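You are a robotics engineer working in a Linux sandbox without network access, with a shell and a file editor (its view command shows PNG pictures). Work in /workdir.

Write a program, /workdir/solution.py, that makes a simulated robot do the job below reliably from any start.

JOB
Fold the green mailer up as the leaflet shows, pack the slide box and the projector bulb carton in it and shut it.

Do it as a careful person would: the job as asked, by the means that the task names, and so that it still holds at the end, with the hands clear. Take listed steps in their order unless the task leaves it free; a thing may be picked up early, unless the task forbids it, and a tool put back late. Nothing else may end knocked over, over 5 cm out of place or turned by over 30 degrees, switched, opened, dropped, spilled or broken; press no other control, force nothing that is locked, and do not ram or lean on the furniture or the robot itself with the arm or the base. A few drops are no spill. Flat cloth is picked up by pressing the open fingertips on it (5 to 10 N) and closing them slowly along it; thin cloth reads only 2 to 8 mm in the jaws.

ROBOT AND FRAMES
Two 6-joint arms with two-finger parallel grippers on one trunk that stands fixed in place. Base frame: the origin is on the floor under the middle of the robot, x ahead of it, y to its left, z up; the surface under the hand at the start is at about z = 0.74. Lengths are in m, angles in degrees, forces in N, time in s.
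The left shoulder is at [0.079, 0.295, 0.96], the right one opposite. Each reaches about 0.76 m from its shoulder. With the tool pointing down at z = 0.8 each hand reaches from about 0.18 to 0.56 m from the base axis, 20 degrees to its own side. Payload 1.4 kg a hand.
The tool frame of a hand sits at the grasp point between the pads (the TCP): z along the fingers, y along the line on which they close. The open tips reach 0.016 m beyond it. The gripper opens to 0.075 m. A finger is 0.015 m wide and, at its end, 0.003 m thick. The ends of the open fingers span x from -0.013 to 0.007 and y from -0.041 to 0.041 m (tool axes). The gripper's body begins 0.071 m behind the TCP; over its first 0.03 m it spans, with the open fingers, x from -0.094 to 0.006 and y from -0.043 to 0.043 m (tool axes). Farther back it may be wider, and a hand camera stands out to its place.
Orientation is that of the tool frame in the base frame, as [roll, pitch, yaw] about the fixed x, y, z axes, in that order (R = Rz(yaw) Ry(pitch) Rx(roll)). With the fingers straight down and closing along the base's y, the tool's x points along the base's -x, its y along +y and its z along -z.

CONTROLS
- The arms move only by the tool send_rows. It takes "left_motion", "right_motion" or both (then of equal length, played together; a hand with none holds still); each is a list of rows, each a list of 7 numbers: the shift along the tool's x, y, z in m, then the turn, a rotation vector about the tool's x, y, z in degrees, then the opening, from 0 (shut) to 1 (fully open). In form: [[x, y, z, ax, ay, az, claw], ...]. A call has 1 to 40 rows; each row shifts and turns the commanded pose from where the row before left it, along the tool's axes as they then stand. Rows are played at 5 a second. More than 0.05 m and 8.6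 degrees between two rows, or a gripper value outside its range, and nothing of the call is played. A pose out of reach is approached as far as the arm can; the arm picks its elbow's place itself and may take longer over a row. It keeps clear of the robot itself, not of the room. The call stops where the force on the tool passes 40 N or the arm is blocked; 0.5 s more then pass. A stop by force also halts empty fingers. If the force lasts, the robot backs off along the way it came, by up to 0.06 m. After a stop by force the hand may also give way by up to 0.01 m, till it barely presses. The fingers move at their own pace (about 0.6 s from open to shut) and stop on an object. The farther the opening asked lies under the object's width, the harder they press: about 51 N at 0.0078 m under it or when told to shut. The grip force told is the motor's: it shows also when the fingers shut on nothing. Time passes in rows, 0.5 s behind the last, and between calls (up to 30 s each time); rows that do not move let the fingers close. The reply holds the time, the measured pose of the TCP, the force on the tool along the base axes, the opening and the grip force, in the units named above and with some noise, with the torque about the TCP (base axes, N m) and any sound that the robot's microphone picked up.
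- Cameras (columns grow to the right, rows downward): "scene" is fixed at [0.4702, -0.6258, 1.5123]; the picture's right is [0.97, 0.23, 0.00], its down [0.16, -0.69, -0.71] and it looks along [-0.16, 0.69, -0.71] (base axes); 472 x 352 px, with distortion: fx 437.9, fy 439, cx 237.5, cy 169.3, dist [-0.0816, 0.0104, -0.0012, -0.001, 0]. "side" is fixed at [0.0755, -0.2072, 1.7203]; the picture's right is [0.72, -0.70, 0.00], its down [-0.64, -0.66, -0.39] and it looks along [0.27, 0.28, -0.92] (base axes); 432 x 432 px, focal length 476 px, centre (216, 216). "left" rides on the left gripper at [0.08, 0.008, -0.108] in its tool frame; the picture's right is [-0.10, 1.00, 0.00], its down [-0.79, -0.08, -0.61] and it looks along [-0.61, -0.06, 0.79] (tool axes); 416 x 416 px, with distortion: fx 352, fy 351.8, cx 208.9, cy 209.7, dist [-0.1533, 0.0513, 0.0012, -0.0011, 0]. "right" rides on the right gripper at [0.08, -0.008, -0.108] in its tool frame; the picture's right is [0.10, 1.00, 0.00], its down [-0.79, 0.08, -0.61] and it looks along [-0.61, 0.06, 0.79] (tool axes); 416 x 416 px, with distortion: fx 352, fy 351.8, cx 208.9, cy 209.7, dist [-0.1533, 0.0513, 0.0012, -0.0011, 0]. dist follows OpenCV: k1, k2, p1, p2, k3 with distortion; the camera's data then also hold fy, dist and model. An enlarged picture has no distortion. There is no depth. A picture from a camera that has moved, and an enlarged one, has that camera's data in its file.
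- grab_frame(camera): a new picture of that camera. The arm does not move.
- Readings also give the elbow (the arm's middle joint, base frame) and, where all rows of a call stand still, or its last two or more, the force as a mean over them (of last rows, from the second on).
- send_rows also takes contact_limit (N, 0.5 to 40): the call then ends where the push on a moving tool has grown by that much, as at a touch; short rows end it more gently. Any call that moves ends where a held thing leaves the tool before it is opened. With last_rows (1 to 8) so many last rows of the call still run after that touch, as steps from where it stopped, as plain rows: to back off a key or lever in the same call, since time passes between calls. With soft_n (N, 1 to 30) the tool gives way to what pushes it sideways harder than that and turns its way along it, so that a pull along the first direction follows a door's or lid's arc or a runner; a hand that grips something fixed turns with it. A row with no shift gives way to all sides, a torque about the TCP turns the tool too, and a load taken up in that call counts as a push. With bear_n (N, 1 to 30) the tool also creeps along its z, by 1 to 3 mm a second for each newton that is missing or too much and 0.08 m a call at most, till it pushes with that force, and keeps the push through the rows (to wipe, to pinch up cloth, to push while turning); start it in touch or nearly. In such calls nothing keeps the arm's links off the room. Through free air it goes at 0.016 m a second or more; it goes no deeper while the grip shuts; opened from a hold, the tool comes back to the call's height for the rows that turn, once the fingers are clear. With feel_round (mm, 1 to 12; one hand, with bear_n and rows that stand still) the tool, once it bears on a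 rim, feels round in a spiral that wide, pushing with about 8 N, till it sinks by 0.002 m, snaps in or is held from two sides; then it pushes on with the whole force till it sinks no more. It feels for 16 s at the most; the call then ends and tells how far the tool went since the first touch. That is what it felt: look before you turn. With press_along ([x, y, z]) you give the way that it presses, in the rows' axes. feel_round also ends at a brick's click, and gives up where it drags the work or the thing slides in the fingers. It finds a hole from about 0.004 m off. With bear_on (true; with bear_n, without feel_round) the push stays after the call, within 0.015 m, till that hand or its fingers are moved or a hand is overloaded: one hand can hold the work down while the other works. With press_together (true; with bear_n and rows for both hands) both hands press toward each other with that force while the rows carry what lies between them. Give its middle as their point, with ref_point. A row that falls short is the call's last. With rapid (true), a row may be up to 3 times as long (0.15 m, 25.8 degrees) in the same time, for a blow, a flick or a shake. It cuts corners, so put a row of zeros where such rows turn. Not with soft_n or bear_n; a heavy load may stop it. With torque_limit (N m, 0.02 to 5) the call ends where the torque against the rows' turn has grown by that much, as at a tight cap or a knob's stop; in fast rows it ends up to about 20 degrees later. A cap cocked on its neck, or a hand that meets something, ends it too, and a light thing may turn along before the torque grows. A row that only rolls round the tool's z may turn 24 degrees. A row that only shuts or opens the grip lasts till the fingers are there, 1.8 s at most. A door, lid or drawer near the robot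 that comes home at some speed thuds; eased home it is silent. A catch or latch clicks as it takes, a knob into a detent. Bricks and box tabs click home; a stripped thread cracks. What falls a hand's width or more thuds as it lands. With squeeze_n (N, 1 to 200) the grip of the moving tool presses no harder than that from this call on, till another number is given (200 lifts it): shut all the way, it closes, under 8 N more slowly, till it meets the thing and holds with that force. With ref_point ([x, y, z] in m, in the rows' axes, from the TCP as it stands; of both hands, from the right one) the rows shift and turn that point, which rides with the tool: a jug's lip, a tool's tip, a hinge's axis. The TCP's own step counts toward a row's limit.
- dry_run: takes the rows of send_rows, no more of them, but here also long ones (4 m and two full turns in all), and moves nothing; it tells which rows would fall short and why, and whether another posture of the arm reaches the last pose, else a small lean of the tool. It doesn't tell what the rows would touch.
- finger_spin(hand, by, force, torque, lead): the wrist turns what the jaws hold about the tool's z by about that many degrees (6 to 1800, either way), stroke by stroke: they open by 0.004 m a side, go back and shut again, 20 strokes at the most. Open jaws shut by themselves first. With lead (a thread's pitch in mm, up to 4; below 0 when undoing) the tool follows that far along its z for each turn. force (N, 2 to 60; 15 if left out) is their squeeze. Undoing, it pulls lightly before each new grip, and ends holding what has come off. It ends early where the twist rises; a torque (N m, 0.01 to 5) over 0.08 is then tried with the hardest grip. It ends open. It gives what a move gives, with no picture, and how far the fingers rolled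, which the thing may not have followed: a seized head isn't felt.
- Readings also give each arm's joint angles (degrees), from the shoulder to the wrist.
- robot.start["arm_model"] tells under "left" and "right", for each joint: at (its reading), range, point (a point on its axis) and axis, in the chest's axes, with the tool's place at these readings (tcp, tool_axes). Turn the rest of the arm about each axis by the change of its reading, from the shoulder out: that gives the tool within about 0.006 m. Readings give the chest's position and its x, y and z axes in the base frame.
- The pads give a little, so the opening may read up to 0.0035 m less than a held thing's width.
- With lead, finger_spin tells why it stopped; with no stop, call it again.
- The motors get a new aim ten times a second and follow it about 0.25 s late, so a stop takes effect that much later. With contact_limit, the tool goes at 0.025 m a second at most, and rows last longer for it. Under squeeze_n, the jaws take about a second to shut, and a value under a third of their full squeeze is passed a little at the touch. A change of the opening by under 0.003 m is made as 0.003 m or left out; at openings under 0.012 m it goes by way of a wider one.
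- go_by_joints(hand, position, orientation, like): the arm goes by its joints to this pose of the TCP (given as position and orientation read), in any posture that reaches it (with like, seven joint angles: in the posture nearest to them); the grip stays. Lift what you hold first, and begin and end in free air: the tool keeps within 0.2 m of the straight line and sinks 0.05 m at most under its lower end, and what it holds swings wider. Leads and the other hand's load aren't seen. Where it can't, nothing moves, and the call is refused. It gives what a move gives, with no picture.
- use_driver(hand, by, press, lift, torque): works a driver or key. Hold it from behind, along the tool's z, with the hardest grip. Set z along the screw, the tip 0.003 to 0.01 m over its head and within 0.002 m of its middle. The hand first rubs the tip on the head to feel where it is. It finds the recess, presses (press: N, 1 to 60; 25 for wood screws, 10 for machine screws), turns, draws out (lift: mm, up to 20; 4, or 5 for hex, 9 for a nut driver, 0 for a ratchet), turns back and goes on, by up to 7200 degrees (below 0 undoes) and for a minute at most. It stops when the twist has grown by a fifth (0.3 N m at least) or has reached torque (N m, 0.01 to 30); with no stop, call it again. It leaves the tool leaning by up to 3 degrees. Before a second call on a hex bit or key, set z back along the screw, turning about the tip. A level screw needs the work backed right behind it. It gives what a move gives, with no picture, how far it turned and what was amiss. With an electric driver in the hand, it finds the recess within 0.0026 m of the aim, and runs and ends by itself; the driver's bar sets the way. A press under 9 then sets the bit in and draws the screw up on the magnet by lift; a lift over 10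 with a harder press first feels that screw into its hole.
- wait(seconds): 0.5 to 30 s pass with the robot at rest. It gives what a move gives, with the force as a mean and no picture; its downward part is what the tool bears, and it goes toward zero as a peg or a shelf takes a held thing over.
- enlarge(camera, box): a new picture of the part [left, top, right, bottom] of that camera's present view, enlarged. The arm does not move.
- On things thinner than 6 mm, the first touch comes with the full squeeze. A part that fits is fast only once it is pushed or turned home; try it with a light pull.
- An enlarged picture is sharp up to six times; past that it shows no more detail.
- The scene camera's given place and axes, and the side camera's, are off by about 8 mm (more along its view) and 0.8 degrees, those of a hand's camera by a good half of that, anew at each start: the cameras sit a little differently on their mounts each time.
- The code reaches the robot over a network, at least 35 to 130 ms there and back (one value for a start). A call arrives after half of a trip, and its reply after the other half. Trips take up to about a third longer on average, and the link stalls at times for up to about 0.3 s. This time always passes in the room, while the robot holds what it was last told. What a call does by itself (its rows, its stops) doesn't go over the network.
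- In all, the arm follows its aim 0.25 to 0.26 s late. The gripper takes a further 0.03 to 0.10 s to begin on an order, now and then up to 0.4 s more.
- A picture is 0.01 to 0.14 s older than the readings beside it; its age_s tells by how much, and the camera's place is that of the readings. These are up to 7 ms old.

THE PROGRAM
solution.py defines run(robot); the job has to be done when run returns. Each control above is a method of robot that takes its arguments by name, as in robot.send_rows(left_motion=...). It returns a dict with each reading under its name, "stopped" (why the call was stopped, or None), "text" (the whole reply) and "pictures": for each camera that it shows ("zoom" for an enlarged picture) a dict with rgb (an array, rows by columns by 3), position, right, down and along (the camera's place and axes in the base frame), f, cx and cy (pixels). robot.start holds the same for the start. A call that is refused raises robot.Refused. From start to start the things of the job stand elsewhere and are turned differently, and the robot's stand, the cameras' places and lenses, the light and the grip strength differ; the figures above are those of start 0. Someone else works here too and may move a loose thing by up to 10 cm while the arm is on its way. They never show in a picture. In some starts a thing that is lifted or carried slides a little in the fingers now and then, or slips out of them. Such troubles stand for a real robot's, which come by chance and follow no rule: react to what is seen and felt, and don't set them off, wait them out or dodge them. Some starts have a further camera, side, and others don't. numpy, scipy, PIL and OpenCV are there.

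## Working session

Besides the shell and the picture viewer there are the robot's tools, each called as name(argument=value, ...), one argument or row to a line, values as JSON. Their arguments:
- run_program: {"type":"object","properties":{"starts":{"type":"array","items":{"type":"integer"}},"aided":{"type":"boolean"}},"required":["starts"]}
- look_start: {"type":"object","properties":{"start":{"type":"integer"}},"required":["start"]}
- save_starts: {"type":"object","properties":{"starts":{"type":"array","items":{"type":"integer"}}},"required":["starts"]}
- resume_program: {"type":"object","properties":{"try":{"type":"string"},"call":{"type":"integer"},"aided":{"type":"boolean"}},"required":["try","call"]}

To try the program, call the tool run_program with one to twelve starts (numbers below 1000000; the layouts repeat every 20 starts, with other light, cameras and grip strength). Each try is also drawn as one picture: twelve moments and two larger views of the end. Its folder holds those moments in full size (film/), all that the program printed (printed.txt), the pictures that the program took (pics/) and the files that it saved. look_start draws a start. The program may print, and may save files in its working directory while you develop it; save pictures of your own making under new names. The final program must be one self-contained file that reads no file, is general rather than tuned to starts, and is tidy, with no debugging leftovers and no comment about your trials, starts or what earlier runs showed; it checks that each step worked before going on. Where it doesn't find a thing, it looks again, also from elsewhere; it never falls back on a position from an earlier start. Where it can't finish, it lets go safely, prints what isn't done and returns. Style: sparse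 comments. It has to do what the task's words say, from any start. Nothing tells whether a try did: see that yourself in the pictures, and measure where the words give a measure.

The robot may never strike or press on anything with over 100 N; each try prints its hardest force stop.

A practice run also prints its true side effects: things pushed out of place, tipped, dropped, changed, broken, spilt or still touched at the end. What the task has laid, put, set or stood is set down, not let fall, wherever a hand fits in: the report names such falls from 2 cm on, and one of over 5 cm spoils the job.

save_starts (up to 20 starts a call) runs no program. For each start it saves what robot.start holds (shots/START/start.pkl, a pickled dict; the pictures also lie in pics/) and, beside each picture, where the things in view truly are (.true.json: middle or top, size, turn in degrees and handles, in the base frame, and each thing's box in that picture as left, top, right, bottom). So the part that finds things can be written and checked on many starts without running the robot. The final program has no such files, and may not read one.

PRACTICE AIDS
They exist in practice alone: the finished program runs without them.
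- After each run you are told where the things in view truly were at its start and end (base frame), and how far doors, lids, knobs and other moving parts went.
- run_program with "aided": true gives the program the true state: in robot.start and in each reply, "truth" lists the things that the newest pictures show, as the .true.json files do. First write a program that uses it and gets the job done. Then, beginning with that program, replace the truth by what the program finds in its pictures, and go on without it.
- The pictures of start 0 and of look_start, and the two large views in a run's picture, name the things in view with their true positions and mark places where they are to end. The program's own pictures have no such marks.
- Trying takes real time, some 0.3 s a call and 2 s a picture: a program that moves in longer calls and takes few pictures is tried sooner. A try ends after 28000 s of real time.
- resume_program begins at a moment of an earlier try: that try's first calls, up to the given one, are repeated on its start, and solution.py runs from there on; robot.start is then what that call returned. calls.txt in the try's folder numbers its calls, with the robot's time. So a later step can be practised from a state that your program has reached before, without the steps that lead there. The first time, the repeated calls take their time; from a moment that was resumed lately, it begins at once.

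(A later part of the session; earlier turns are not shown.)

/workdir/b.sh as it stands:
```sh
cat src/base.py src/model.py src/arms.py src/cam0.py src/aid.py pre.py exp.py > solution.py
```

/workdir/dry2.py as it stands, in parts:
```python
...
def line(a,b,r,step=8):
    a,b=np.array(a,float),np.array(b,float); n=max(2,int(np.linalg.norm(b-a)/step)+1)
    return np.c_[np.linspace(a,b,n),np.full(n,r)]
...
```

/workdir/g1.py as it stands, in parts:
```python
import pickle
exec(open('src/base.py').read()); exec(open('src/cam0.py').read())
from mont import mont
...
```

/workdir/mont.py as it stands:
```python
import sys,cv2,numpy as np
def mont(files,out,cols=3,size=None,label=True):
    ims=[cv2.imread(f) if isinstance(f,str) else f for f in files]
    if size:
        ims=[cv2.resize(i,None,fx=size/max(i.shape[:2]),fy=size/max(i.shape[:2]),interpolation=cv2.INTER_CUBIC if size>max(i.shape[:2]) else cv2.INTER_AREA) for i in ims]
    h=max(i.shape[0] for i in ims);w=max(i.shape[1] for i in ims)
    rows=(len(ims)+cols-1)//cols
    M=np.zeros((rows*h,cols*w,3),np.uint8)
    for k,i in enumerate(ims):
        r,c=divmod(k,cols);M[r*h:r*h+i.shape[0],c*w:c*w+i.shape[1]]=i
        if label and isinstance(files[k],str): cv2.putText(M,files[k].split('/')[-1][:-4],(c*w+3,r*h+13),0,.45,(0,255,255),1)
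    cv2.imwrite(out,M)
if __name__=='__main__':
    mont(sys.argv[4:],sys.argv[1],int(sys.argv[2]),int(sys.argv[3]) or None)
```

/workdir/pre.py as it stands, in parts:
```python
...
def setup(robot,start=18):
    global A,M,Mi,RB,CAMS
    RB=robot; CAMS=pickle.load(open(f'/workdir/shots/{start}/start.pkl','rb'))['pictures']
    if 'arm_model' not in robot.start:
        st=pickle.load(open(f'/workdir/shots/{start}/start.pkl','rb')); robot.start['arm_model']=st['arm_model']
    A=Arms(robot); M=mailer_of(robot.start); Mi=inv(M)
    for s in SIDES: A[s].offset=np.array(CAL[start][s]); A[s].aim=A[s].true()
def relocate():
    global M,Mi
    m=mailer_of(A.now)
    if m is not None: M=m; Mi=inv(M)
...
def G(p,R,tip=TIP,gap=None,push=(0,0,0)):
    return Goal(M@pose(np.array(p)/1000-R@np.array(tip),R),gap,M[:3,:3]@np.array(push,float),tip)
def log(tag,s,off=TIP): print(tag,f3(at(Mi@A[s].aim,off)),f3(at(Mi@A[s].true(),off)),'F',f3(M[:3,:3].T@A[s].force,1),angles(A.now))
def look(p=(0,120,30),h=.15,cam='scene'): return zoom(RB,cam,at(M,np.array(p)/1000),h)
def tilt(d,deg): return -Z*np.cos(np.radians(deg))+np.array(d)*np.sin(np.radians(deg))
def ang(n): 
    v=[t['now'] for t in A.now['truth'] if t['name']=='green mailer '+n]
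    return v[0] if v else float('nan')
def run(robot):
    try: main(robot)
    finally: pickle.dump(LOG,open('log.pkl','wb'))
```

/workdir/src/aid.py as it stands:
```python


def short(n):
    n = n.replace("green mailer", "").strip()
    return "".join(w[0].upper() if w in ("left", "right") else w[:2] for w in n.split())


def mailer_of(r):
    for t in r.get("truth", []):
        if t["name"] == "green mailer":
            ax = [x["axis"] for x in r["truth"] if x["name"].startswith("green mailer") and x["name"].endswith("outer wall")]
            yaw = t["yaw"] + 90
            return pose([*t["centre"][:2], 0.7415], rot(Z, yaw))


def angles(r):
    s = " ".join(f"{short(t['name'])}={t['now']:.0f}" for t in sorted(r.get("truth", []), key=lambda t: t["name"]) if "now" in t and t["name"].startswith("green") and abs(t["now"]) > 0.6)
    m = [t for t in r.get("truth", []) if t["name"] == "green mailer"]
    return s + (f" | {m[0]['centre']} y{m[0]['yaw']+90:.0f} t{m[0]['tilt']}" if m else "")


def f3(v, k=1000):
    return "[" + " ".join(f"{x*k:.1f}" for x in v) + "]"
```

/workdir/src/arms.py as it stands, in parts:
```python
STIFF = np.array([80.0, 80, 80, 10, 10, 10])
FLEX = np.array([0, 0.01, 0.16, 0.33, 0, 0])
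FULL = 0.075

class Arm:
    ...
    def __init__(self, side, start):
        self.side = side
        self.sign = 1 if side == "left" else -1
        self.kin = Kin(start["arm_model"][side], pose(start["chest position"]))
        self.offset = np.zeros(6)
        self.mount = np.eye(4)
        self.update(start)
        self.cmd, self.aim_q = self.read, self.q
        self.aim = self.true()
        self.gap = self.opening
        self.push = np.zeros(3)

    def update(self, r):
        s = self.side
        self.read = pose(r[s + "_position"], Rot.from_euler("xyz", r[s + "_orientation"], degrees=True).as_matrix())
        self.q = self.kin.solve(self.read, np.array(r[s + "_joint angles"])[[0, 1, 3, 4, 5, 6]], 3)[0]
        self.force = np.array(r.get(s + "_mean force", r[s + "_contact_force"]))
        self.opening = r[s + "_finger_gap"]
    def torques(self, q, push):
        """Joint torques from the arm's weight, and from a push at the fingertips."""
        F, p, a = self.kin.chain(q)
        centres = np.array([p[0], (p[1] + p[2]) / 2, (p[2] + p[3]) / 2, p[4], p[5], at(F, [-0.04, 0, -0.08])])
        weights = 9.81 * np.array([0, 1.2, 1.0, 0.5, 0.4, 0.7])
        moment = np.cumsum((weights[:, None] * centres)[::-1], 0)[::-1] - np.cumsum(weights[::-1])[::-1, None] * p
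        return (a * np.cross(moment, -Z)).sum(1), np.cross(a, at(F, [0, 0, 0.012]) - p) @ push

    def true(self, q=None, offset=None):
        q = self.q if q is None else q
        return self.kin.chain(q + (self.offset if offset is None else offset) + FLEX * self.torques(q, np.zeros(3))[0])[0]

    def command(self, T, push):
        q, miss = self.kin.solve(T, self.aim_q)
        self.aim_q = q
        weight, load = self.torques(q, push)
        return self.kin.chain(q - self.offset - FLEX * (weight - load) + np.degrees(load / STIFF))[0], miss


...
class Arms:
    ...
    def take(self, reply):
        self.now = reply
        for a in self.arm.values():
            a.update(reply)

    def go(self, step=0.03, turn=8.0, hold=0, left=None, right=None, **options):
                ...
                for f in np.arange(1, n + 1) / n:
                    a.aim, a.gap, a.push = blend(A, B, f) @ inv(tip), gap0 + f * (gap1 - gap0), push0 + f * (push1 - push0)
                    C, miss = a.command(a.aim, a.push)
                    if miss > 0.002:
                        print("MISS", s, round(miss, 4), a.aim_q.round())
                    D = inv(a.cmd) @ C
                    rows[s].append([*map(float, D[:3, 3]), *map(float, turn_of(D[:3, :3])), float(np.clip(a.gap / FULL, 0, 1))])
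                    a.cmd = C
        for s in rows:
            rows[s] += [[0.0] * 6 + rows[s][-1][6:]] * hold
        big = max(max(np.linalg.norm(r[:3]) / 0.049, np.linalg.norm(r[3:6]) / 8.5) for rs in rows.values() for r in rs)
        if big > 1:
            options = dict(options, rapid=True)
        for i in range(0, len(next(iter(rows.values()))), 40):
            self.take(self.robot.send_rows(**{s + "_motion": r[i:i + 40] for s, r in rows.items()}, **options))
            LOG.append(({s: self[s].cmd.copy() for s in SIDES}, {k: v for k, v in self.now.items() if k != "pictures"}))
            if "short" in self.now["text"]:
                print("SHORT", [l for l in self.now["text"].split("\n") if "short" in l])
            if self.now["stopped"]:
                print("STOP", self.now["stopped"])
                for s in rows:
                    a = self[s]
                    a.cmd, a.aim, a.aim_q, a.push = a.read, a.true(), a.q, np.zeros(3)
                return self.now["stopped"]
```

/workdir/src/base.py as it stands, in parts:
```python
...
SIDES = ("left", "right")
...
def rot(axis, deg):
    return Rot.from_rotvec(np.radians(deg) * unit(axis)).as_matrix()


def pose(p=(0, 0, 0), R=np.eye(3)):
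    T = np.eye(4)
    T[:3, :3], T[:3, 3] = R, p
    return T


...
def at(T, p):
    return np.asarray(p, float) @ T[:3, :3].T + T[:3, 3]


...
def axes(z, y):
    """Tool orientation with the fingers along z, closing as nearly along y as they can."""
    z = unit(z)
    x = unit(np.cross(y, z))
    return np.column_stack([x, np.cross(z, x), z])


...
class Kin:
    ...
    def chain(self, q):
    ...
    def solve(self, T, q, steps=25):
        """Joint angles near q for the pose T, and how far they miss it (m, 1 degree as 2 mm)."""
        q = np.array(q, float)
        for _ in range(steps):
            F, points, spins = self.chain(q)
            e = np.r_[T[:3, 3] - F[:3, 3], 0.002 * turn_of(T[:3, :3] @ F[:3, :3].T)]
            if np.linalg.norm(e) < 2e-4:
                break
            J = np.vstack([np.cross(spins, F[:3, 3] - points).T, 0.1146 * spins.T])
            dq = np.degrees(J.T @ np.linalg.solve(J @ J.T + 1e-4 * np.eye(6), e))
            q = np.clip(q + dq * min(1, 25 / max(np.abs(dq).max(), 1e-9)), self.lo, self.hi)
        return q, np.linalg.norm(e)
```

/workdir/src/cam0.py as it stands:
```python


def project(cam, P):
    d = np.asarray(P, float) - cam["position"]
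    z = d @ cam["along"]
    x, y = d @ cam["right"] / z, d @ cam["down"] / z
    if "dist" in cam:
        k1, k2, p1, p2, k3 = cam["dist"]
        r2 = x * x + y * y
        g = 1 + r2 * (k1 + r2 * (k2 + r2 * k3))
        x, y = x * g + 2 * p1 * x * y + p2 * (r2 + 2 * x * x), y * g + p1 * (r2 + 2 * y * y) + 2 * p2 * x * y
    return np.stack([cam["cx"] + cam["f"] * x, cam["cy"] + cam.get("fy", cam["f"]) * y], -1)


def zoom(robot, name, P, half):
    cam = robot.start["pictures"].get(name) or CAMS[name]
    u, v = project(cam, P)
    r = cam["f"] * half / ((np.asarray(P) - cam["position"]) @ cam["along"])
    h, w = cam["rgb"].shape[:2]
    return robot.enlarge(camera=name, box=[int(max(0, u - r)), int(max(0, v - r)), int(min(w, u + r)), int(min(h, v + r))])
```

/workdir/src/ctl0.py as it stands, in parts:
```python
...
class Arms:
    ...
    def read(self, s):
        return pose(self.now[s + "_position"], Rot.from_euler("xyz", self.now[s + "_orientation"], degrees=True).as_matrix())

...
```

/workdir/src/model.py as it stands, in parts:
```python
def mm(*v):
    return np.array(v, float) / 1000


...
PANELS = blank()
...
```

```bash
cd /workdir; python3 - <<'EOF'
s=open('src/arms.py').read()
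s=s.replace("FULL = 0.075","SLACK = np.array([0.13, 0.36, 0.16, 0.2, 0.23, 0.17])\nFULL = 0.075")
s=s.replace("        self.push = np.zeros(3)\n","        self.push = np.zeros(3)\n        self.way = np.zeros(6)\n",1)
s=s.replace("""        q, miss = self.kin.solve(T, self.aim_q)
        self.aim_q = q
        weight, load = self.torques(q, push)
        return self.kin.chain(q - self.offset - FLEX * (weight - load) + np.degrees(load / STIFF))[0], miss""","""        q, miss = self.kin.solve(T, self.aim_q)
        self.way = np.clip(self.way + (q - self.aim_q) / 0.08, -1, 1)
        self.aim_q = q
        weight, load = self.torques(q, push)
        return self.kin.chain(q - self.offset - FLEX * (weight - load) + np.degrees(load / STIFF) + SLACK * self.way)[0], miss""")
s=s.replace("FLEX * self.torques(q, np.zeros(3))[0])[0]","FLEX * np.subtract(*self.torques(q, self.push)))[0]")
s=s.replace("""        self.cmd, self.aim_q = self.read, self.q
        self.aim = self.true()
        self.gap = self.opening
        self.push = np.zeros(3)
        self.way = np.zeros(6)
""","""        self.gap = self.opening
        self.resync()

    def resync(self):
        self.push, self.way = np.zeros(3), np.zeros(6)
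        self.cmd, self.aim = self.read, self.true()
        self.aim_q = self.kin.solve(self.aim, self.q)[0]
""")
s=s.replace("""                for s in rows:
                    a = self[s]
                    a.cmd, a.aim, a.aim_q, a.push = a.read, a.true(), a.q, np.zeros(3)
                return self.now["stopped"]""","""                for s in rows:
                    self[s].resync()
                return self.now["stopped"]""")
s=s.replace("""if "short" in l])
""","""if "short" in l])
                raise SystemExit
""")
open('src/arms.py','w').write(s)
b=open('src/base.py').read().replace("< 2e-4:","< 2e-5:").replace("1e-4 * np.eye(6)","1e-5 * np.eye(6)")
open('src/base.py','w').write(b)
p=open('pre.py').read().replace("A[s].aim=A[s].true()","A[s].resync()").replace("    finally:","    except SystemExit: pass\n    finally:")
open('pre.py','w').write(p)
EOF
cat > exp.py <<'EOF'
def main(robot):
    setup(robot)
    Rr=axes(tilt(Y,35),Y)
    R=axes(tilt(-Y,18)+.15*X,Y); off=np.array([0,-.0025,.016])
    u=172; W='left lid wing'
    def arc(r,a,t=0):
        c,s=np.cos(np.radians(a)),np.sin(np.radians(a))
        return [u,72+r*c-t*s,r*s+t*c]
    def F(a,n,t):
        c,s=np.cos(np.radians(a)),np.sin(np.radians(a))
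        return (0,-n*c-t*s,-n*s+t*c)
    A.go(left=G([u,136,70],R,off,0),right=G([u-10,0,120],Rr,gap=0))
    A.go(right=G([u-10,0,10],Rr)); A.go(right=[G([u-10,0,1.5],Rr),G([u-10,0,1.5],Rr,push=(0,0,-20))],step=.005,hold=2); log('hold','right')
    relocate()
    A.go(left=G([u,136,10],R,off)); A.go(left=G([u,136,0],R,off,push=(0,0,-3)),step=.005,hold=2); log('down','left',off)
    A.go(left=[G([u,128,0],R,off,push=(0,-2,-3)),G([u,128,0],R,off,push=(0,-9,-3))],step=.003,hold=2); log('in','left',off)
    A.go(left=[G(arc(56,b),R,off,push=F(b,9,b/12)) for b in (5,10,15,20)],step=.004); log(f'a20','left',off)
    for i in range(3):
        A.take(robot.wait(seconds=1)); log('1s','left',off)
    A.go(left=[G(arc(56,20),R,off),G([u,145,20],R,off)],step=.01); log('off','left',off)
    R=axes(tilt(-Y,55),Y); gap=.05; off=np.array([0,gap/2+.001,.016])
    A.go(left=G([u,145,25],R,off,gap)); A.go(left=G([u,138,-1],R,off,push=(0,0,-2)),step=.005,hold=2); log('down','left',off)
    A.go(left=G([u,112,-1],R,off,push=(0,-1,-2)),step=.005,hold=2); log('in','left',off)
    A.go(left=G(arc(40,30),R,off,push=F(30,0,2)),step=.005,hold=2); log('up','left',off)
    A.go(left=[G(arc(40,0),R,off),G([u,145,10],R,off)],step=.01,hold=2); log('out','left',off)
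    A.go(left=G([u,145,2],R,gap=0)); A.go(left=G([u,110,2],R),step=.01)
    for a in (40,55,70,90,110,130,150):
        A.go(left=[G(arc(40,b,-2),R) for b in range(10 if a==40 else a-40,a+1,5)]+[G(arc(40,a,-2),R,push=F(a,0,2))],hold=2); log(f'b{a}','left')
        if ang(W)<20: break
        if a==90:
            A.take(robot.wait(seconds=10)); log(' 10s','left')
        A.go(left=[G(arc(40,b,-4),R) for b in range(a,max(a-71,5),-10)],hold=2); log(f'  rel','left')
        if a in (70,150):
            A.take(robot.wait(seconds=20)); log(' 20s','left')
    look((u,100,20),.12)
EOF
sh b.sh
```

```text
(no output)
```

run_program(
  starts=[18],
  aided=true,
)

```text
start 18: the program ran to its end; ended at 36 s after 20 calls; force stops 0; side effects: ml box lid is still touched; picture: runs/022_start18/film.png
truly, at the start (base frame, m): green mailer middle [0.336, -0.103, 0.741], turned -91.0 degrees; slide box middle [0.49, 0.253, 0.749], turned -8.0 degrees; green mailer inside top [0.34, -0.103, 0.743], turned -91.0 degrees; projector bulb carton middle [0.543, -0.367, 0.749], turned -74.0 degrees; pump strainer middle [0.375, 0.65, 0.904], turned -90.0 degrees; pump housing middle [0.384, 0.642, 0.869], turned -90.0 degrees; pump gasket middle [0.375, 0.65, 0.841], turned -90.0 degrees; scrap tray middle [0.45, 0.415, 0.754], turned -90.0 degrees; worn impeller middle [0.27, 0.46, 0.753], turned -90.0 degrees; pump motor middle [0.375, 0.65, 0.828], turned -90.0 degrees; knurled panel nut middle [0.26, -0.551, 0.755], turned -90.0 degrees; knurled panel nut middle [0.26, -0.609, 0.755], turned -90.0 degrees; cartridge fuse middle [0.321, -0.58, 0.761], turned -90.0 degrees; cartridge fuse middle [0.369, -0.58, 0.761], turned -90.0 degrees; fuse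 parts board middle [0.35, -0.58, 0.752], turned -90.0 degrees; main plug middle [0.44, -0.58, 0.772], turned -90.0 degrees
truly, at the end (base frame, m): green mailer middle [0.336, -0.103, 0.742], turned -91.0 degrees; slide box middle [0.49, 0.253, 0.749], turned -8.0 degrees; green mailer inside top [0.34, -0.103, 0.743], turned -91.0 degrees; projector bulb carton middle [0.543, -0.367, 0.749], turned -74.0 degrees; green mailer lid middle [0.503, -0.106, 0.741], turned to 0.0 degrees (shut 90.0, open 0.0); green mailer left lid wing middle [0.504, -0.01, 0.742], turned to 0.1 degrees (shut 90.0, open 0.0); green mailer right lid wing middle [0.5, -0.202, 0.742], turned to 0.1 degrees (shut 90.0, open 0.0); green mailer back wall middle [0.42, -0.105, 0.741], turned to -0.0 degrees (shut 90.0, open 0.0); green mailer tuck flap middle [0.581, -0.108, 0.741], turned to 0.1 degrees (shut 90.0, open 0.0); green mailer left back ear middle [0.421, -0.002, 0.742], turned to 0.0 degrees (shut 90.0, open 0.0); green mailer right back ear middle [0.417, -0.207, 0.742], turned to 0.1 degrees (shut 90.0, open 0.0); green mailer left outer wall middle [0.338, 0.013, 0.742], turned to -0.0 degrees (shut 90.0, open 0.0); green mailer left wall top middle [0.339, 0.049, 0.742], turned to -0.0 degrees (shut 90.0, open 0.0); green mailer right outer wall middle [0.334, -0.219, 0.741], turned to 0.0 degrees (shut 90.0, open 0.0); green mailer left inner wall middle [0.34, 0.084, 0.742], turned to -0.0 degrees (shut 90.0, open 0.0); mailer leaflet middle [0.716, -0.028, 0.873], turned -91.0 degrees
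truly, parts that move: green mailer left lid wing turns from 90 (shut) to 0 (open) degrees: 0 at the start, 0 to 0.5 on the way, 0.1 at the end; green mailer left back ear turns from 90 (shut) to 0 (open) degrees: 0 at the start, 0 to 0 on the way, 0 at the end; green mailer lid turns from 90 (shut) to 0 (open) degrees: -0 at the start, -0 to -0 on the way, 0 at the end; green mailer right lid wing turns from 90 (shut) to 0 (open) degrees: 0 at the start, 0 to 0.1 on the way, 0.1 at the end; green mailer back wall turns from 90 (shut) to 0 (open) degrees: -0 at the start, -0 to -0 on the way, -0 at the end; green mailer tuck flap turns from 90 (shut) to 0 (open) degrees: -0 at the start, -0 to 0.1 on the way, 0.1 at the end; green mailer right back ear turns from 90 (shut) to 0 (open) degrees: 0 at the start, 0 to 0.1 on the way, 0.1 at the end; green mailer left wall top turns from 90 (shut) to 0 (open) degrees: -0 at the start, -0 to -0 on the way, -0 at the end
hold [162.0 -0.0 1.5] [163.3 -2.5 -0.1] F [-0.0 -1.3 21.1]  | [0.336, -0.103, 0.742] y-1 t0
down [172.0 136.0 -0.0] [167.6 136.1 -1.2] F [0.8 0.2 3.8]  | [0.336, -0.103, 0.742] y-1 t0
in [172.0 128.0 -0.0] [165.6 127.3 -0.9] F [-4.4 11.3 2.9]  | [0.336, -0.103, 0.742] y-1 t0
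a20 [172.0 124.6 19.2] [166.4 72.4 35.4] F [-5.1 2.6 1.7]  | [0.336, -0.103, 0.742] y-1 t0
1s [172.0 124.6 19.2] [166.3 71.8 36.1] F [-0.5 -0.0 0.2]  | [0.336, -0.103, 0.742] y-1 t0
1s [172.0 124.6 19.2] [166.4 71.8 36.1] F [-0.5 -0.1 -0.1]  | [0.336, -0.103, 0.742] y-1 t0
1s [172.0 124.6 19.2] [166.4 71.8 36.2] F [-0.5 -0.1 0.2]  | [0.336, -0.103, 0.742] y-1 t0
off [172.0 145.0 20.0] [170.6 145.7 18.3] F [3.8 -1.5 -0.4]  | [0.336, -0.103, 0.742] y-1 t0
down [172.0 138.0 -1.0] [170.2 141.4 -3.6] F [-5.7 2.0 4.1]  | [0.336, -0.103, 0.742] y-1 t0
in [172.0 112.0 -1.0] [178.9 130.0 -2.8] F [-1.6 7.0 4.2]  | [0.336, -0.103, 0.742] y-1 t0
up [172.0 106.6 20.0] [170.9 98.0 30.3] F [-0.7 -0.1 -0.5]  | [0.336, -0.103, 0.742] y-1 t0
out [172.0 145.0 10.0] [170.1 145.3 7.2] F [2.3 -0.5 -1.4]  | [0.336, -0.103, 0.742] y-1 t0
b40 [172.0 103.9 24.2] [169.8 97.8 32.6] F [-0.8 0.3 -0.6]  | [0.336, -0.103, 0.742] y-1 t0
```

```bash
cd /workdir; python3 - <<'EOF'
s=open('exp.py').read()
i=s.index("    A.go(left=G([u,136,70]"); j=s.index("    R=axes(tilt(-Y,55),Y)")
s=s[:i]+"""    L=pickle.load(open('/workdir/runs/019_start18/log.pkl','rb'))
    for k in SIDES: A[k].cmd=L[-1][0][k]
"""+s[j:]
open('exp.py','w').write(s)
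EOF
sh b.sh
```

```text
(no output)
```

resume_program(
  try="019_start18",
  call=13,
  aided=true,
)

```text
start 18: the program ran to its end; ended at 127 s after 25 calls; force stops 0; side effects: ml box lid is still touched; ml box left dust is still touched; picture: runs/023_start18/film.png
truly, at the start (base frame, m): green mailer middle [0.336, -0.103, 0.741], turned -91.0 degrees; slide box middle [0.49, 0.253, 0.749], turned -8.0 degrees; green mailer inside top [0.34, -0.103, 0.743], turned -91.0 degrees; projector bulb carton middle [0.543, -0.367, 0.749], turned -74.0 degrees; pump strainer middle [0.375, 0.65, 0.904], turned -90.0 degrees; pump housing middle [0.384, 0.642, 0.869], turned -90.0 degrees; pump gasket middle [0.375, 0.65, 0.841], turned -90.0 degrees; scrap tray middle [0.45, 0.415, 0.754], turned -90.0 degrees; worn impeller middle [0.27, 0.46, 0.753], turned -90.0 degrees; pump motor middle [0.375, 0.65, 0.828], turned -90.0 degrees; knurled panel nut middle [0.26, -0.551, 0.755], turned -90.0 degrees; knurled panel nut middle [0.26, -0.609, 0.755], turned -90.0 degrees; cartridge fuse middle [0.321, -0.58, 0.761], turned -90.0 degrees; cartridge fuse middle [0.369, -0.58, 0.761], turned -90.0 degrees; fuse parts board middle [0.35, -0.58, 0.752], turned -90.0 degrees; main plug middle [0.44, -0.58, 0.772], turned -90.0 degrees
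truly, at the end (base frame, m): green mailer middle [0.336, -0.103, 0.742], turned -91.0 degrees; slide box middle [0.49, 0.253, 0.749], turned -8.0 degrees; green mailer inside top [0.34, -0.103, 0.743], turned -91.0 degrees; projector bulb carton middle [0.543, -0.367, 0.749], turned -74.0 degrees; green mailer lid middle [0.503, -0.106, 0.741], turned to 0.0 degrees (shut 90.0, open 0.0); green mailer left lid wing middle [0.504, -0.033, 0.765], turned to 85.5 degrees (shut 90.0, open 0.0); green mailer right lid wing middle [0.5, -0.202, 0.742], turned to 0.2 degrees (shut 90.0, open 0.0); green mailer tuck flap middle [0.581, -0.108, 0.742], turned to 0.1 degrees (shut 90.0, open 0.0); green mailer back wall middle [0.42, -0.105, 0.741], turned to -0.0 degrees (shut 90.0, open 0.0); green mailer left back ear middle [0.421, -0.002, 0.742], turned to 0.0 degrees (shut 90.0, open 0.0); green mailer right back ear middle [0.417, -0.207, 0.742], turned to 0.1 degrees (shut 90.0, open 0.0); green mailer left outer wall middle [0.338, 0.013, 0.742], turned to -0.0 degrees (shut 90.0, open 0.0); green mailer left wall top middle [0.339, 0.049, 0.742], turned to -0.0 degrees (shut 90.0, open 0.0); green mailer right outer wall middle [0.334, -0.219, 0.741], turned to 0.0 degrees (shut 90.0, open 0.0); mailer leaflet middle [0.716, -0.028, 0.873], turned -91.0 degrees; green mailer left inner wall middle [0.34, 0.084, 0.742], turned to -0.0 degrees (shut 90.0, open 0.0)
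truly, parts that move: green mailer lid turns from 90 (shut) to 0 (open) degrees: 0 at the start, 0 to 0 on the way, 0 at the end; green mailer left lid wing turns from 90 (shut) to 0 (open) degrees: 4.1 at the start, 4.1 to 152.5 on the way, 85.5 at the end; green mailer right lid wing turns from 90 (shut) to 0 (open) degrees: 0.1 at the start, 0.1 to 0.2 on the way, 0.2 at the end; green mailer tuck flap turns from 90 (shut) to 0 (open) degrees: 0.1 at the start, 0.1 to 0.1 on the way, 0.1 at the end; green mailer back wall turns from 90 (shut) to 0 (open) degrees: -0 at the start, -0 to -0 on the way, -0 at the end; green mailer left back ear turns from 90 (shut) to 0 (open) degrees: 0 at the start, 0 to 0 on the way, 0 at the end; green mailer right back ear turns from 90 (shut) to 0 (open) degrees: 0.1 at the start, 0.1 to 0.1 on the way, 0.1 at the end; green mailer left wall top turns from 90 (shut) to 0 (open) degrees: -0 at the start, -0 to -0 on the way, -0 at the end
down [172.0 138.0 -1.0] [171.3 142.0 -3.4] F [-3.0 1.5 3.7] Lliwi=4 | [0.336, -0.103, 0.742] y-1 t0
in [172.0 112.0 -1.0] [175.1 120.8 -2.6] F [-1.1 3.2 2.2] Lliwi=10 | [0.336, -0.103, 0.742] y-1 t0
up [172.0 106.6 20.0] [171.0 106.9 19.1] F [-1.7 0.7 -2.5] Lliwi=37 | [0.336, -0.103, 0.742] y-1 t0
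out [172.0 145.0 10.0] [170.6 145.3 8.9] F [0.2 -0.4 -1.0] Lliwi=16 | [0.336, -0.103, 0.742] y-1 t0
b40 [172.0 103.9 24.2] [171.1 103.1 23.5] F [0.0 1.0 -2.9] Lliwi=48 | [0.336, -0.103, 0.742] y-1 t0
  rel [172.0 112.1 3.0] [171.3 114.4 1.4] F [-2.2 0.5 0.5] Lliwi=24 | [0.336, -0.103, 0.742] y-1 t0
b55 [172.0 96.6 31.6] [169.4 97.4 26.4] F [-1.4 1.7 -2.2] Lliwi=57 | [0.336, -0.103, 0.742] y-1 t0
  rel [172.0 111.7 6.5] [172.3 112.3 5.0] F [1.6 -0.1 -0.3] Lliwi=29 | [0.336, -0.103, 0.742] y-1 t0
b70 [172.0 87.6 36.9] [169.7 88.7 32.5] F [-0.6 1.5 -1.4] Lliwi=73 | [0.336, -0.103, 0.742] y-1 t0
  rel [172.0 112.1 3.0] [171.2 111.4 5.6] F [-2.1 -0.1 1.2] Lliwi=35 | [0.336, -0.103, 0.742] y-1 t0
 20s [172.0 112.1 3.0] [171.4 111.8 5.1] F [-0.9 0.0 0.5] Lliwi=35 | [0.336, -0.103, 0.742] y-1 t0
b90 [172.0 74.0 40.0] [171.3 72.9 39.6] F [0.5 1.4 -0.0] Lliwi=96 | [0.336, -0.103, 0.742] y-1 t0
 10s [172.0 74.0 40.0] [171.0 72.4 39.6] F [-0.1 1.5 0.3] Lliwi=97 | [0.336, -0.103, 0.742] y-1 t0
  rel [172.0 111.0 9.9] [171.1 110.3 11.2] F [0.3 -0.4 -0.0] Lliwi=56 | [0.336, -0.103, 0.742] y-1 t0
b110 [172.0 60.2 38.3] [170.3 58.3 38.0] F [0.6 1.0 0.7] Lliwi=115 | [0.336, -0.103, 0.742] y-1 t0
  rel [172.0 105.2 22.6] [171.2 104.5 22.9] F [-0.6 0.2 0.5] Lliwi=61 | [0.336, -0.103, 0.742] y-1 t0
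b130 [172.0 47.8 31.9] [173.3 47.3 31.7] F [0.1 1.4 1.0] Lliwi=131 | [0.336, -0.103, 0.742] y-1 t0
  rel [172.0 95.5 32.6] [167.5 95.9 27.5] F [2.2 -0.3 0.2] Lliwi=69 | [0.336, -0.103, 0.742] y-1 t0
b150 [172.0 38.4 21.7] [171.5 37.9 19.5] F [-3.5 2.3 2.2] Lliwi=152 | [0.336, -0.103, 0.742] y-1 t0
  rel [172.0 82.9 38.7] [170.5 83.1 36.2] F [3.2 -0.9 -0.8] Lliwi=86 | [0.336, -0.103, 0.742] y-1 t0
 20s [172.0 82.9 38.7] [170.7 83.4 36.7] F [1.6 -0.3 -0.6] Lliwi=86 | [0.336, -0.103, 0.742] y-1 t0
```

```bash
cd /workdir; cat runs/023_start18/calls.txt | tr '\n' ';'; python3 - <<'EOF'
import pickle
L=pickle.load(open('/workdir/runs/023_start18/log.pkl','rb'))
print([ (i,l[1]['time']) for i,l in enumerate(L)])
EOF
```

```text
1 4.2 s send_rows;2 5.6 s send_rows;3 7.3 s send_rows;4 8.7 s send_rows;5 10.2 s send_rows;6 12.1 s send_rows;7 12.2 s enlarge;8 13.6 s send_rows;9 15.1 s send_rows;10 16.6 s send_rows;11 16.7 s enlarge;12 17.8 s send_rows;13 23.5 s wait;14 25.1 s send_rows;15 27.4 s send_rows;16 29.7 s send_rows;17 31.7 s send_rows;18 34.2 s send_rows;19 35.2 s send_rows;20 36.7 s send_rows;21 39.3 s send_rows;22 41.2 s send_rows;23 44.2 s send_rows;24 46.3 s send_rows;25 49.4 s send_rows;26 51.8 s send_rows;27 72.5 s wait;28 75.5 s send_rows;29 86.2 s wait;30 88.8 s send_rows;31 92.1 s send_rows;32 94.8 s send_rows;33 98.0 s send_rows;34 100.7 s send_rows;35 104.0 s send_rows;36 106.7 s send_rows;37 127.3 s wait;38 127.4 s enlarge;[(0, 25.1), (1, 27.4), (2, 29.7), (3, 31.7), (4, 34.2), (5, 35.2), (6, 36.7), (7, 39.3), (8, 41.2), (9, 44.2), (10, 46.3), (11, 49.4), (12, 51.8), (13, 75.5), (14, 88.8), (15, 92.1), (16, 94.8), (17, 98.0), (18, 100.7), (19, 104.0), (20, 106.7)]
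```

```bash
cd /workdir; cat >> pre.py <<'EOF'
def restore(run):
    L=[l for l in pickle.load(open(f'/workdir/runs/{run}/log.pkl','rb')) if l[1]['time']<=RB.start['time']+.01]
    for k in SIDES: A[k].cmd=L[-1][0][k]
EOF
cat > exp.py <<'EOF'
def main(robot):
    setup(robot); restore('023_start18')
    u=172; W='left lid wing'; R=axes(tilt(-Y,55),Y); R2=axes(tilt(-Y,25),Y)
    def arc(r,a,t=0):
        c,s=np.cos(np.radians(a)),np.sin(np.radians(a))
        return [u,72+r*c-t*s,r*s+t*c]
    def F(a,n,t):
        c,s=np.cos(np.radians(a)),np.sin(np.radians(a))
        return (0,-n*c-t*s,-n*s+t*c)
    for a,h in ((90,0),(90,0),(90,5),(90,30),(90,120),(90,0),(135,0),(135,30),(170,0),(170,30)):
        if a==170 and h==0: A.go(right=G([165,-20,1.5],axes(tilt(Y,45),Y),push=(0,0,-15)))
        A.go(left=[G(arc(40,b,-2),R) for b in range(20,a+1,10)]+[G(arc(40,a,-2),R,push=F(a,0,1.5))],hold=2); x=ang(W); f=M[:3,:3].T@A['left'].force
        while h>0:
            A.take(robot.wait(seconds=min(h,30))); h-=30
        y=ang(W); g=M[:3,:3].T@A['left'].force
        A.go(left=[G(arc(40,b,-4),R) for b in range(a,15,-20)]); z=ang(W)
        A.take(robot.wait(seconds=3))
        print(a,x,y,z,ang(W),f3(f,1),f3(g,1))
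EOF
sh b.sh
```

```text
(no output)
```

resume_program(
  try="023_start18",
  call=26,
  aided=true,
)

```text
start 18: the program ran to its end; ended at 360 s after 39 calls; force stops 0; side effects: ml box lid is still touched; picture: runs/024_start18/film.png
truly, at the start (base frame, m): green mailer middle [0.336, -0.103, 0.741], turned -91.0 degrees; slide box middle [0.49, 0.253, 0.749], turned -8.0 degrees; green mailer inside top [0.34, -0.103, 0.743], turned -91.0 degrees; projector bulb carton middle [0.543, -0.367, 0.749], turned -74.0 degrees; pump strainer middle [0.375, 0.65, 0.904], turned -90.0 degrees; pump housing middle [0.384, 0.642, 0.869], turned -90.0 degrees; pump gasket middle [0.375, 0.65, 0.841], turned -90.0 degrees; scrap tray middle [0.45, 0.415, 0.754], turned -90.0 degrees; worn impeller middle [0.27, 0.46, 0.753], turned -90.0 degrees; pump motor middle [0.375, 0.65, 0.828], turned -90.0 degrees; knurled panel nut middle [0.26, -0.551, 0.755], turned -90.0 degrees; knurled panel nut middle [0.26, -0.609, 0.755], turned -90.0 degrees; cartridge fuse middle [0.321, -0.58, 0.761], turned -90.0 degrees; cartridge fuse middle [0.369, -0.58, 0.761], turned -90.0 degrees; fuse parts board middle [0.35, -0.58, 0.752], turned -90.0 degrees; main plug middle [0.44, -0.58, 0.772], turned -90.0 degrees
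truly, at the end (base frame, m): green mailer middle [0.336, -0.104, 0.742], turned -91.0 degrees; slide box middle [0.49, 0.253, 0.749], turned -8.0 degrees; green mailer inside top [0.34, -0.104, 0.743], turned -91.0 degrees; projector bulb carton middle [0.543, -0.367, 0.749], turned -74.0 degrees; green mailer lid middle [0.503, -0.109, 0.741], turned to 0.0 degrees (shut 90.0, open 0.0); green mailer left lid wing middle [0.504, -0.042, 0.765], turned to 103.7 degrees (shut 90.0, open 0.0); green mailer right lid wing middle [0.5, -0.204, 0.742], turned to 0.2 degrees (shut 90.0, open 0.0); green mailer tuck flap middle [0.581, -0.111, 0.742], turned to 0.1 degrees (shut 90.0, open 0.0); green mailer back wall middle [0.42, -0.106, 0.741], turned to -0.0 degrees (shut 90.0, open 0.0); green mailer left back ear middle [0.421, -0.004, 0.742], turned to 0.0 degrees (shut 90.0, open 0.0); green mailer right back ear middle [0.416, -0.209, 0.742], turned to 0.1 degrees (shut 90.0, open 0.0); green mailer left outer wall middle [0.339, 0.012, 0.742], turned to -0.0 degrees (shut 90.0, open 0.0); green mailer left wall top middle [0.34, 0.047, 0.742], turned to 0.0 degrees (shut 90.0, open 0.0); green mailer left inner wall middle [0.341, 0.082, 0.741], turned to 0.0 degrees (shut 90.0, open 0.0); green mailer right outer wall middle [0.333, -0.22, 0.742], turned to 0.0 degrees (shut 90.0, open 0.0); mailer leaflet middle [0.716, -0.028, 0.873], turned -91.0 degrees
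truly, parts that move: green mailer lid turns from 90 (shut) to 0 (open) degrees: 0 at the start, 0 to 0 on the way, 0 at the end; green mailer left lid wing turns from 90 (shut) to 0 (open) degrees: 4.1 at the start, 4.1 to 172 on the way, 103.7 at the end; green mailer right lid wing turns from 90 (shut) to 0 (open) degrees: 0.1 at the start, 0.1 to 0.2 on the way, 0.2 at the end; green mailer tuck flap turns from 90 (shut) to 0 (open) degrees: 0.1 at the start, 0.1 to 0.1 on the way, 0.1 at the end; green mailer back wall turns from 90 (shut) to 0 (open) degrees: -0 at the start, -0 to -0 on the way, -0 at the end; green mailer left back ear turns from 90 (shut) to 0 (open) degrees: 0 at the start, 0 to 0 on the way, 0 at the end; green mailer right back ear turns from 90 (shut) to 0 (open) degrees: 0.1 at the start, 0.1 to 0.1 on the way, 0.1 at the end; green mailer left wall top turns from 90 (shut) to 0 (open) degrees: -0 at the start, -0 to -0 on the way, 0 at the end
90 93.7 93.7 46.8 46.8 [1.1 1.9 -0.1] [1.1 1.9 -0.1]
90 94.9 94.9 49.8 49.8 [0.2 1.8 0.0] [0.2 1.8 0.0]
90 95.9 96.2 55.4 55.4 [-1.5 1.6 0.2] [-1.4 1.6 0.4]
90 96.1 97.2 56.7 56.7 [-1.5 1.8 0.5] [-0.7 1.5 0.5]
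90 96.5 97.6 57.0 57.0 [-3.6 2.2 1.1] [-0.1 1.2 0.3]
90 97.4 97.4 57.0 57.0 [1.4 1.1 -0.3] [1.4 1.1 -0.3]
135 134.6 134.6 69.5 69.5 [-1.1 2.4 1.8] [-1.1 2.4 1.8]
135 136.4 137.5 81.9 81.9 [-1.5 1.8 1.6] [-0.5 1.4 1.1]
170 171.1 171.1 91.6 91.6 [1.0 0.1 1.4] [1.0 0.1 1.4]
170 171.6 172.0 103.7 103.7 [0.2 0.1 1.1] [0.1 0.4 1.5]
```

```bash
cd /workdir
python3 - <<'EOF'
import json,glob
d=json.load(open(glob.glob('/workdir/shots/0/pics/*side*.true.json')[0]))
print(type(d), d.keys() if isinstance(d,dict) else '')
k=[k for k in d if isinstance(d[k],list)][0]
for t in d[k]:
    if not t['name'].startswith('green mailer '): print(json.dumps(t)[:260])
EOF
```

```text
<class 'dict'> dict_keys(['time_s', 'things'])
{"name": "green mailer", "centre": [0.27, 0.08, 0.741], "size": [0.166, 0.103, 0.003], "yaw": -87.0, "tilt": 0, "foot_top_z": [0.74, 0.743], "box": [146, 206, 234, 288]}
{"name": "slide box", "centre": [0.387, 0.28, 0.749], "size": [0.1, 0.054, 0.019], "yaw": 113.0, "tilt": 0, "foot_top_z": [0.74, 0.759], "box": [143, 136, 192, 172]}
{"name": "projector bulb carton", "centre": [0.422, -0.182, 0.749], "size": [0.085, 0.04, 0.019], "yaw": -169.0, "tilt": 0, "foot_top_z": [0.74, 0.759], "box": [309, 259, 346, 303]}
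{"name": "cartridge fuse", "centre": [0.271, -0.48, 0.761], "size": [0.051, 0.014, 0.014], "yaw": -90.0, "tilt": 8, "foot_top_z": [0.753, 0.769]}
{"name": "cartridge fuse", "centre": [0.319, -0.48, 0.761], "size": [0.051, 0.014, 0.014], "yaw": -90.0, "tilt": 8, "foot_top_z": [0.753, 0.769]}
{"name": "main plug", "centre": [0.39, -0.48, 0.772], "size": [0.043, 0.043, 0.044], "yaw": -90.0, "tilt": 0, "foot_top_z": [0.75, 0.794]}
{"name": "fuse parts board", "centre": [0.3, -0.48, 0.752], "size": [0.116, 0.25, 0.024], "yaw": -90.0, "tilt": 0, "foot_top_z": [0.74, 0.764], "box": [372, 374, 432, 425]}
```

```bash
cd /workdir; cat > lay.py <<'EOF'
import json,glob,pickle
exec(open('src/base.py').read()); exec(open('src/model.py').read()); exec(open('src/cam0.py').read())
from mont import mont
def things(s):
    T={}
    for f in glob.glob(f'shots/{s}/pics/*.true.json'):
        for t in json.load(open(f))['things']: T[t['name']+str(t['centre'])]=t
    return list(T.values())
if __name__=='__main__':
  ims=[]
  for s in range(20):
    st=pickle.load(open(f'shots/{s}/start.pkl','rb')); k=260
    xs=np.arange(.85,0,-1/k); ys=np.arange(.6,-.6,-1/k); yy,xx=np.meshgrid(ys,xs)
    c=st['pictures']['side']; uv=project(c,np.stack([xx,yy,0*xx+.74],-1)).astype(np.float32)
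    im=cv2.remap(c['rgb'][...,::-1].copy(),uv[...,0],uv[...,1],cv2.INTER_LINEAR)
    px=lambda P:np.c_[(.6-P[:,1])*k,(.85-P[:,0])*k].round().astype(np.int32)
    for t in things(s):
        if t['name'].startswith('green mailer '): continue
        if t['name']=='green mailer':
            M=pose(t['centre'],rot(Z,t['yaw']+90))
            for n,p in PANELS.items(): cv2.polylines(im,[px(at(M,np.c_[p[3],0*p[3][:,0]]))],True,(0,255,0))
            cv2.putText(im,f"{s}: {t['centre'][0]} {t['centre'][1]} {t['yaw']+90:.0f}",(2,12),0,.4,(0,255,255))
        elif 'size' in t:
            a,b=t['size'][:2]; P=at(pose(t['centre'],rot(Z,t['yaw'])),[[a/2,b/2,0],[-a/2,b/2,0],[-a/2,-b/2,0],[a/2,-b/2,0]])
            cv2.polylines(im,[px(P)],True,(0,0,255) if 'slide' in t['name'] else (255,100,0) if 'carton' in t['name'] else (255,255,255))
            if 'leaflet' in t['name']: print(s,t['centre'],t['size'],t['yaw'])
    cv2.line(im,*map(tuple,px(np.array([[.16,.4],[.16,-.4]])).tolist()),(255,0,255))
    ims.append(im)
  mont(ims,'v/a.png',5)
EOF
python3 lay.py
```

```text
Traceback (most recent call last):
  File "/workdir/lay.py", line 17, in <module>
    for t in things(s):
             ~~~~~~^^^
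  File "/workdir/lay.py", line 7, in things
    for t in json.load(open(f))['things']: T[t['name']+str(t['centre'])]=t
                                                           ~^^^^^^^^^^
KeyError: 'centre'
```

View /workdir/v/a.png

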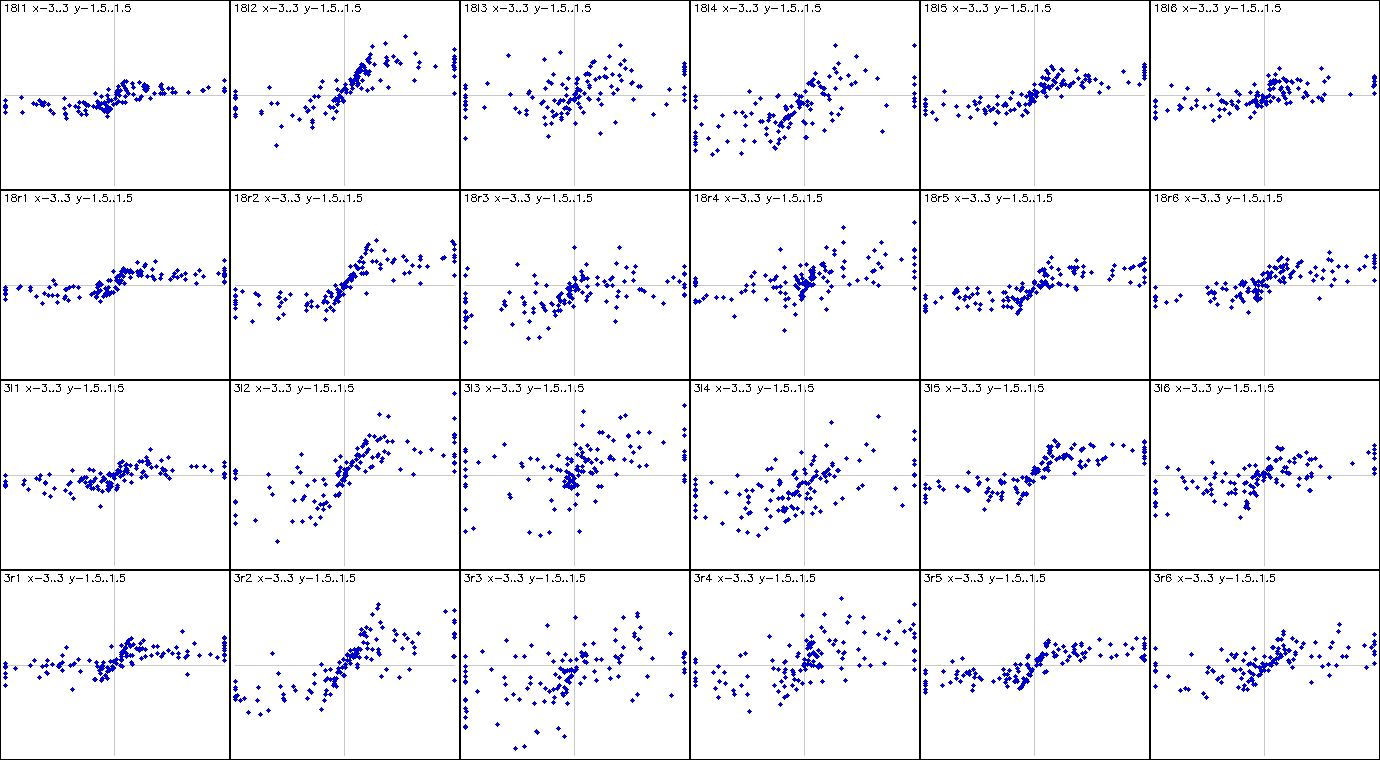

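```bash
cd /workdir; sed -i "s/for t in json.load(open(f))\['things'\]: T/for t in [t for t in json.load(open(f))['things'] if 'centre' in t]: T/" lay.py; python3 lay.py
```

```text
9 [0.689, -0.63, 0.873] [0.42, 0.193, 0.265] -90.0
```

View /workdir/v/a.png

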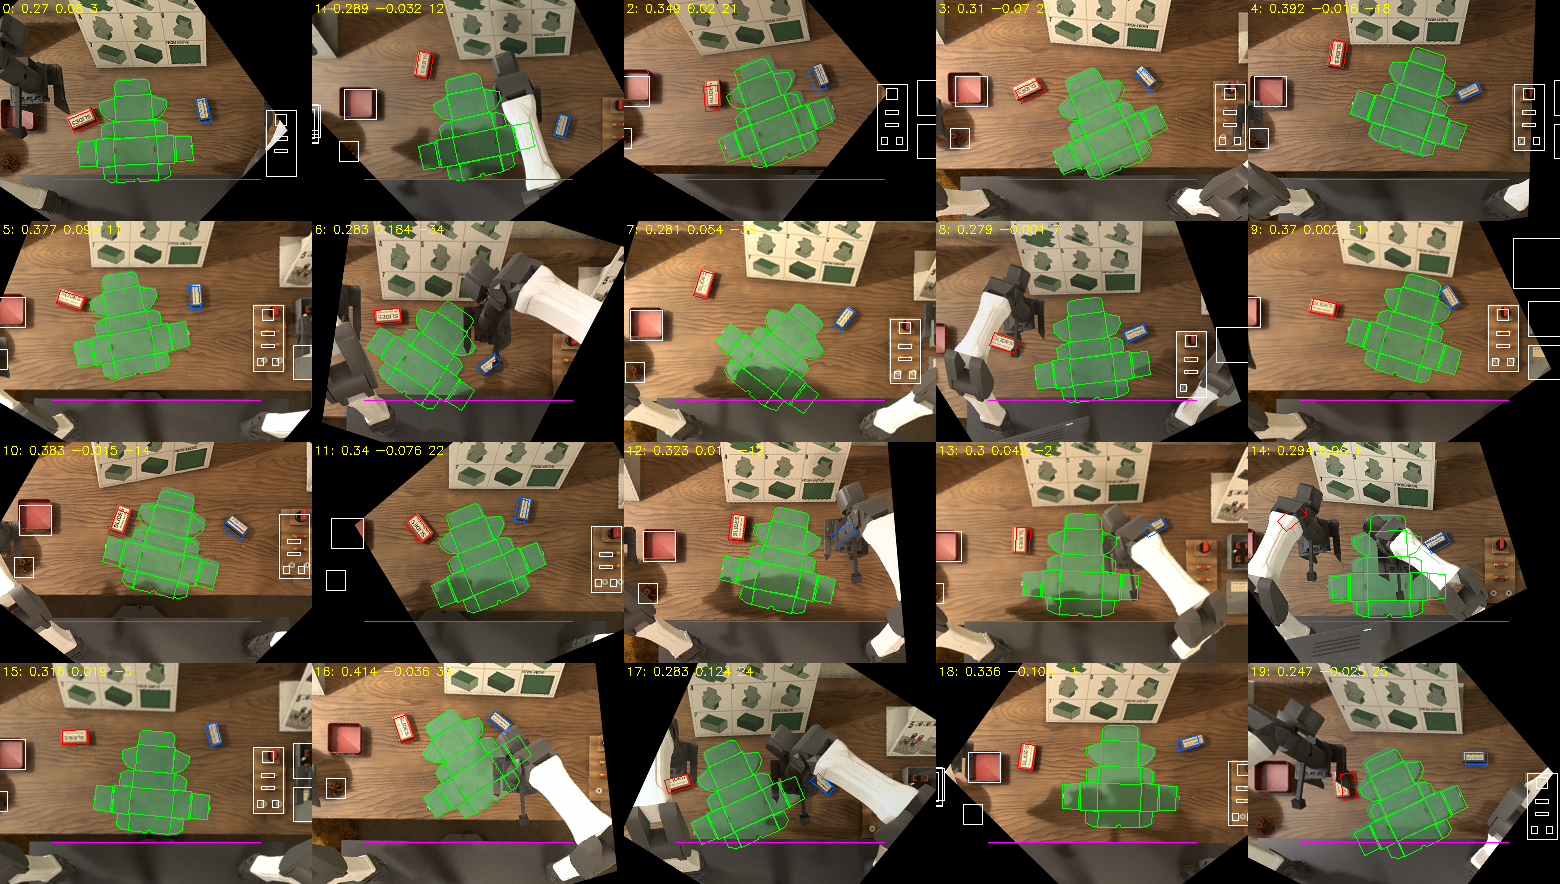

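```bash
cd /workdir; cat > exp.py <<'EOF'
def main(robot):
    setup(robot); restore('024_start18')
    u=172; W='left lid wing'; R=axes(tilt(Y,5)+.25*X,Y)
    def arc(r,a,t=0):
        c,s=np.cos(np.radians(a)),np.sin(np.radians(a))
        return [u,72+r*c-t*s,r*s+t*c]
    def F(a,n,t):
        c,s=np.cos(np.radians(a)),np.sin(np.radians(a))
        return (0,-n*c-t*s,-n*s+t*c)
    A.go(right=G([165,-55,1.5],axes(tilt(Y,50),Y),push=(0,0,-15)))
    A.go(left=[G([u,120,80],R),G([u,40,80],R),G(arc(45,125),R)])
    for a,h in ((70,10),(45,0),(45,10),(20,10),(2,0),(2,10)):
        A.go(left=[G(arc(45,b,3),R) for b in range(110,a,-10)]+[G(arc(45,a,3),R,push=F(a,0,-1.5))],hold=2); x=ang(W); f=M[:3,:3].T@A['left'].force
        if h: A.take(robot.wait(seconds=h))
        y=ang(W)
        A.go(left=[G(arc(45,b,6),R) for b in range(a,125,15)]); z=ang(W)
        print(a,h,x,y,z,f3(f,1))
EOF
sh b.sh; tail -1 runs/024_start18/calls.txt
```

```text
65 360.3 s wait
```

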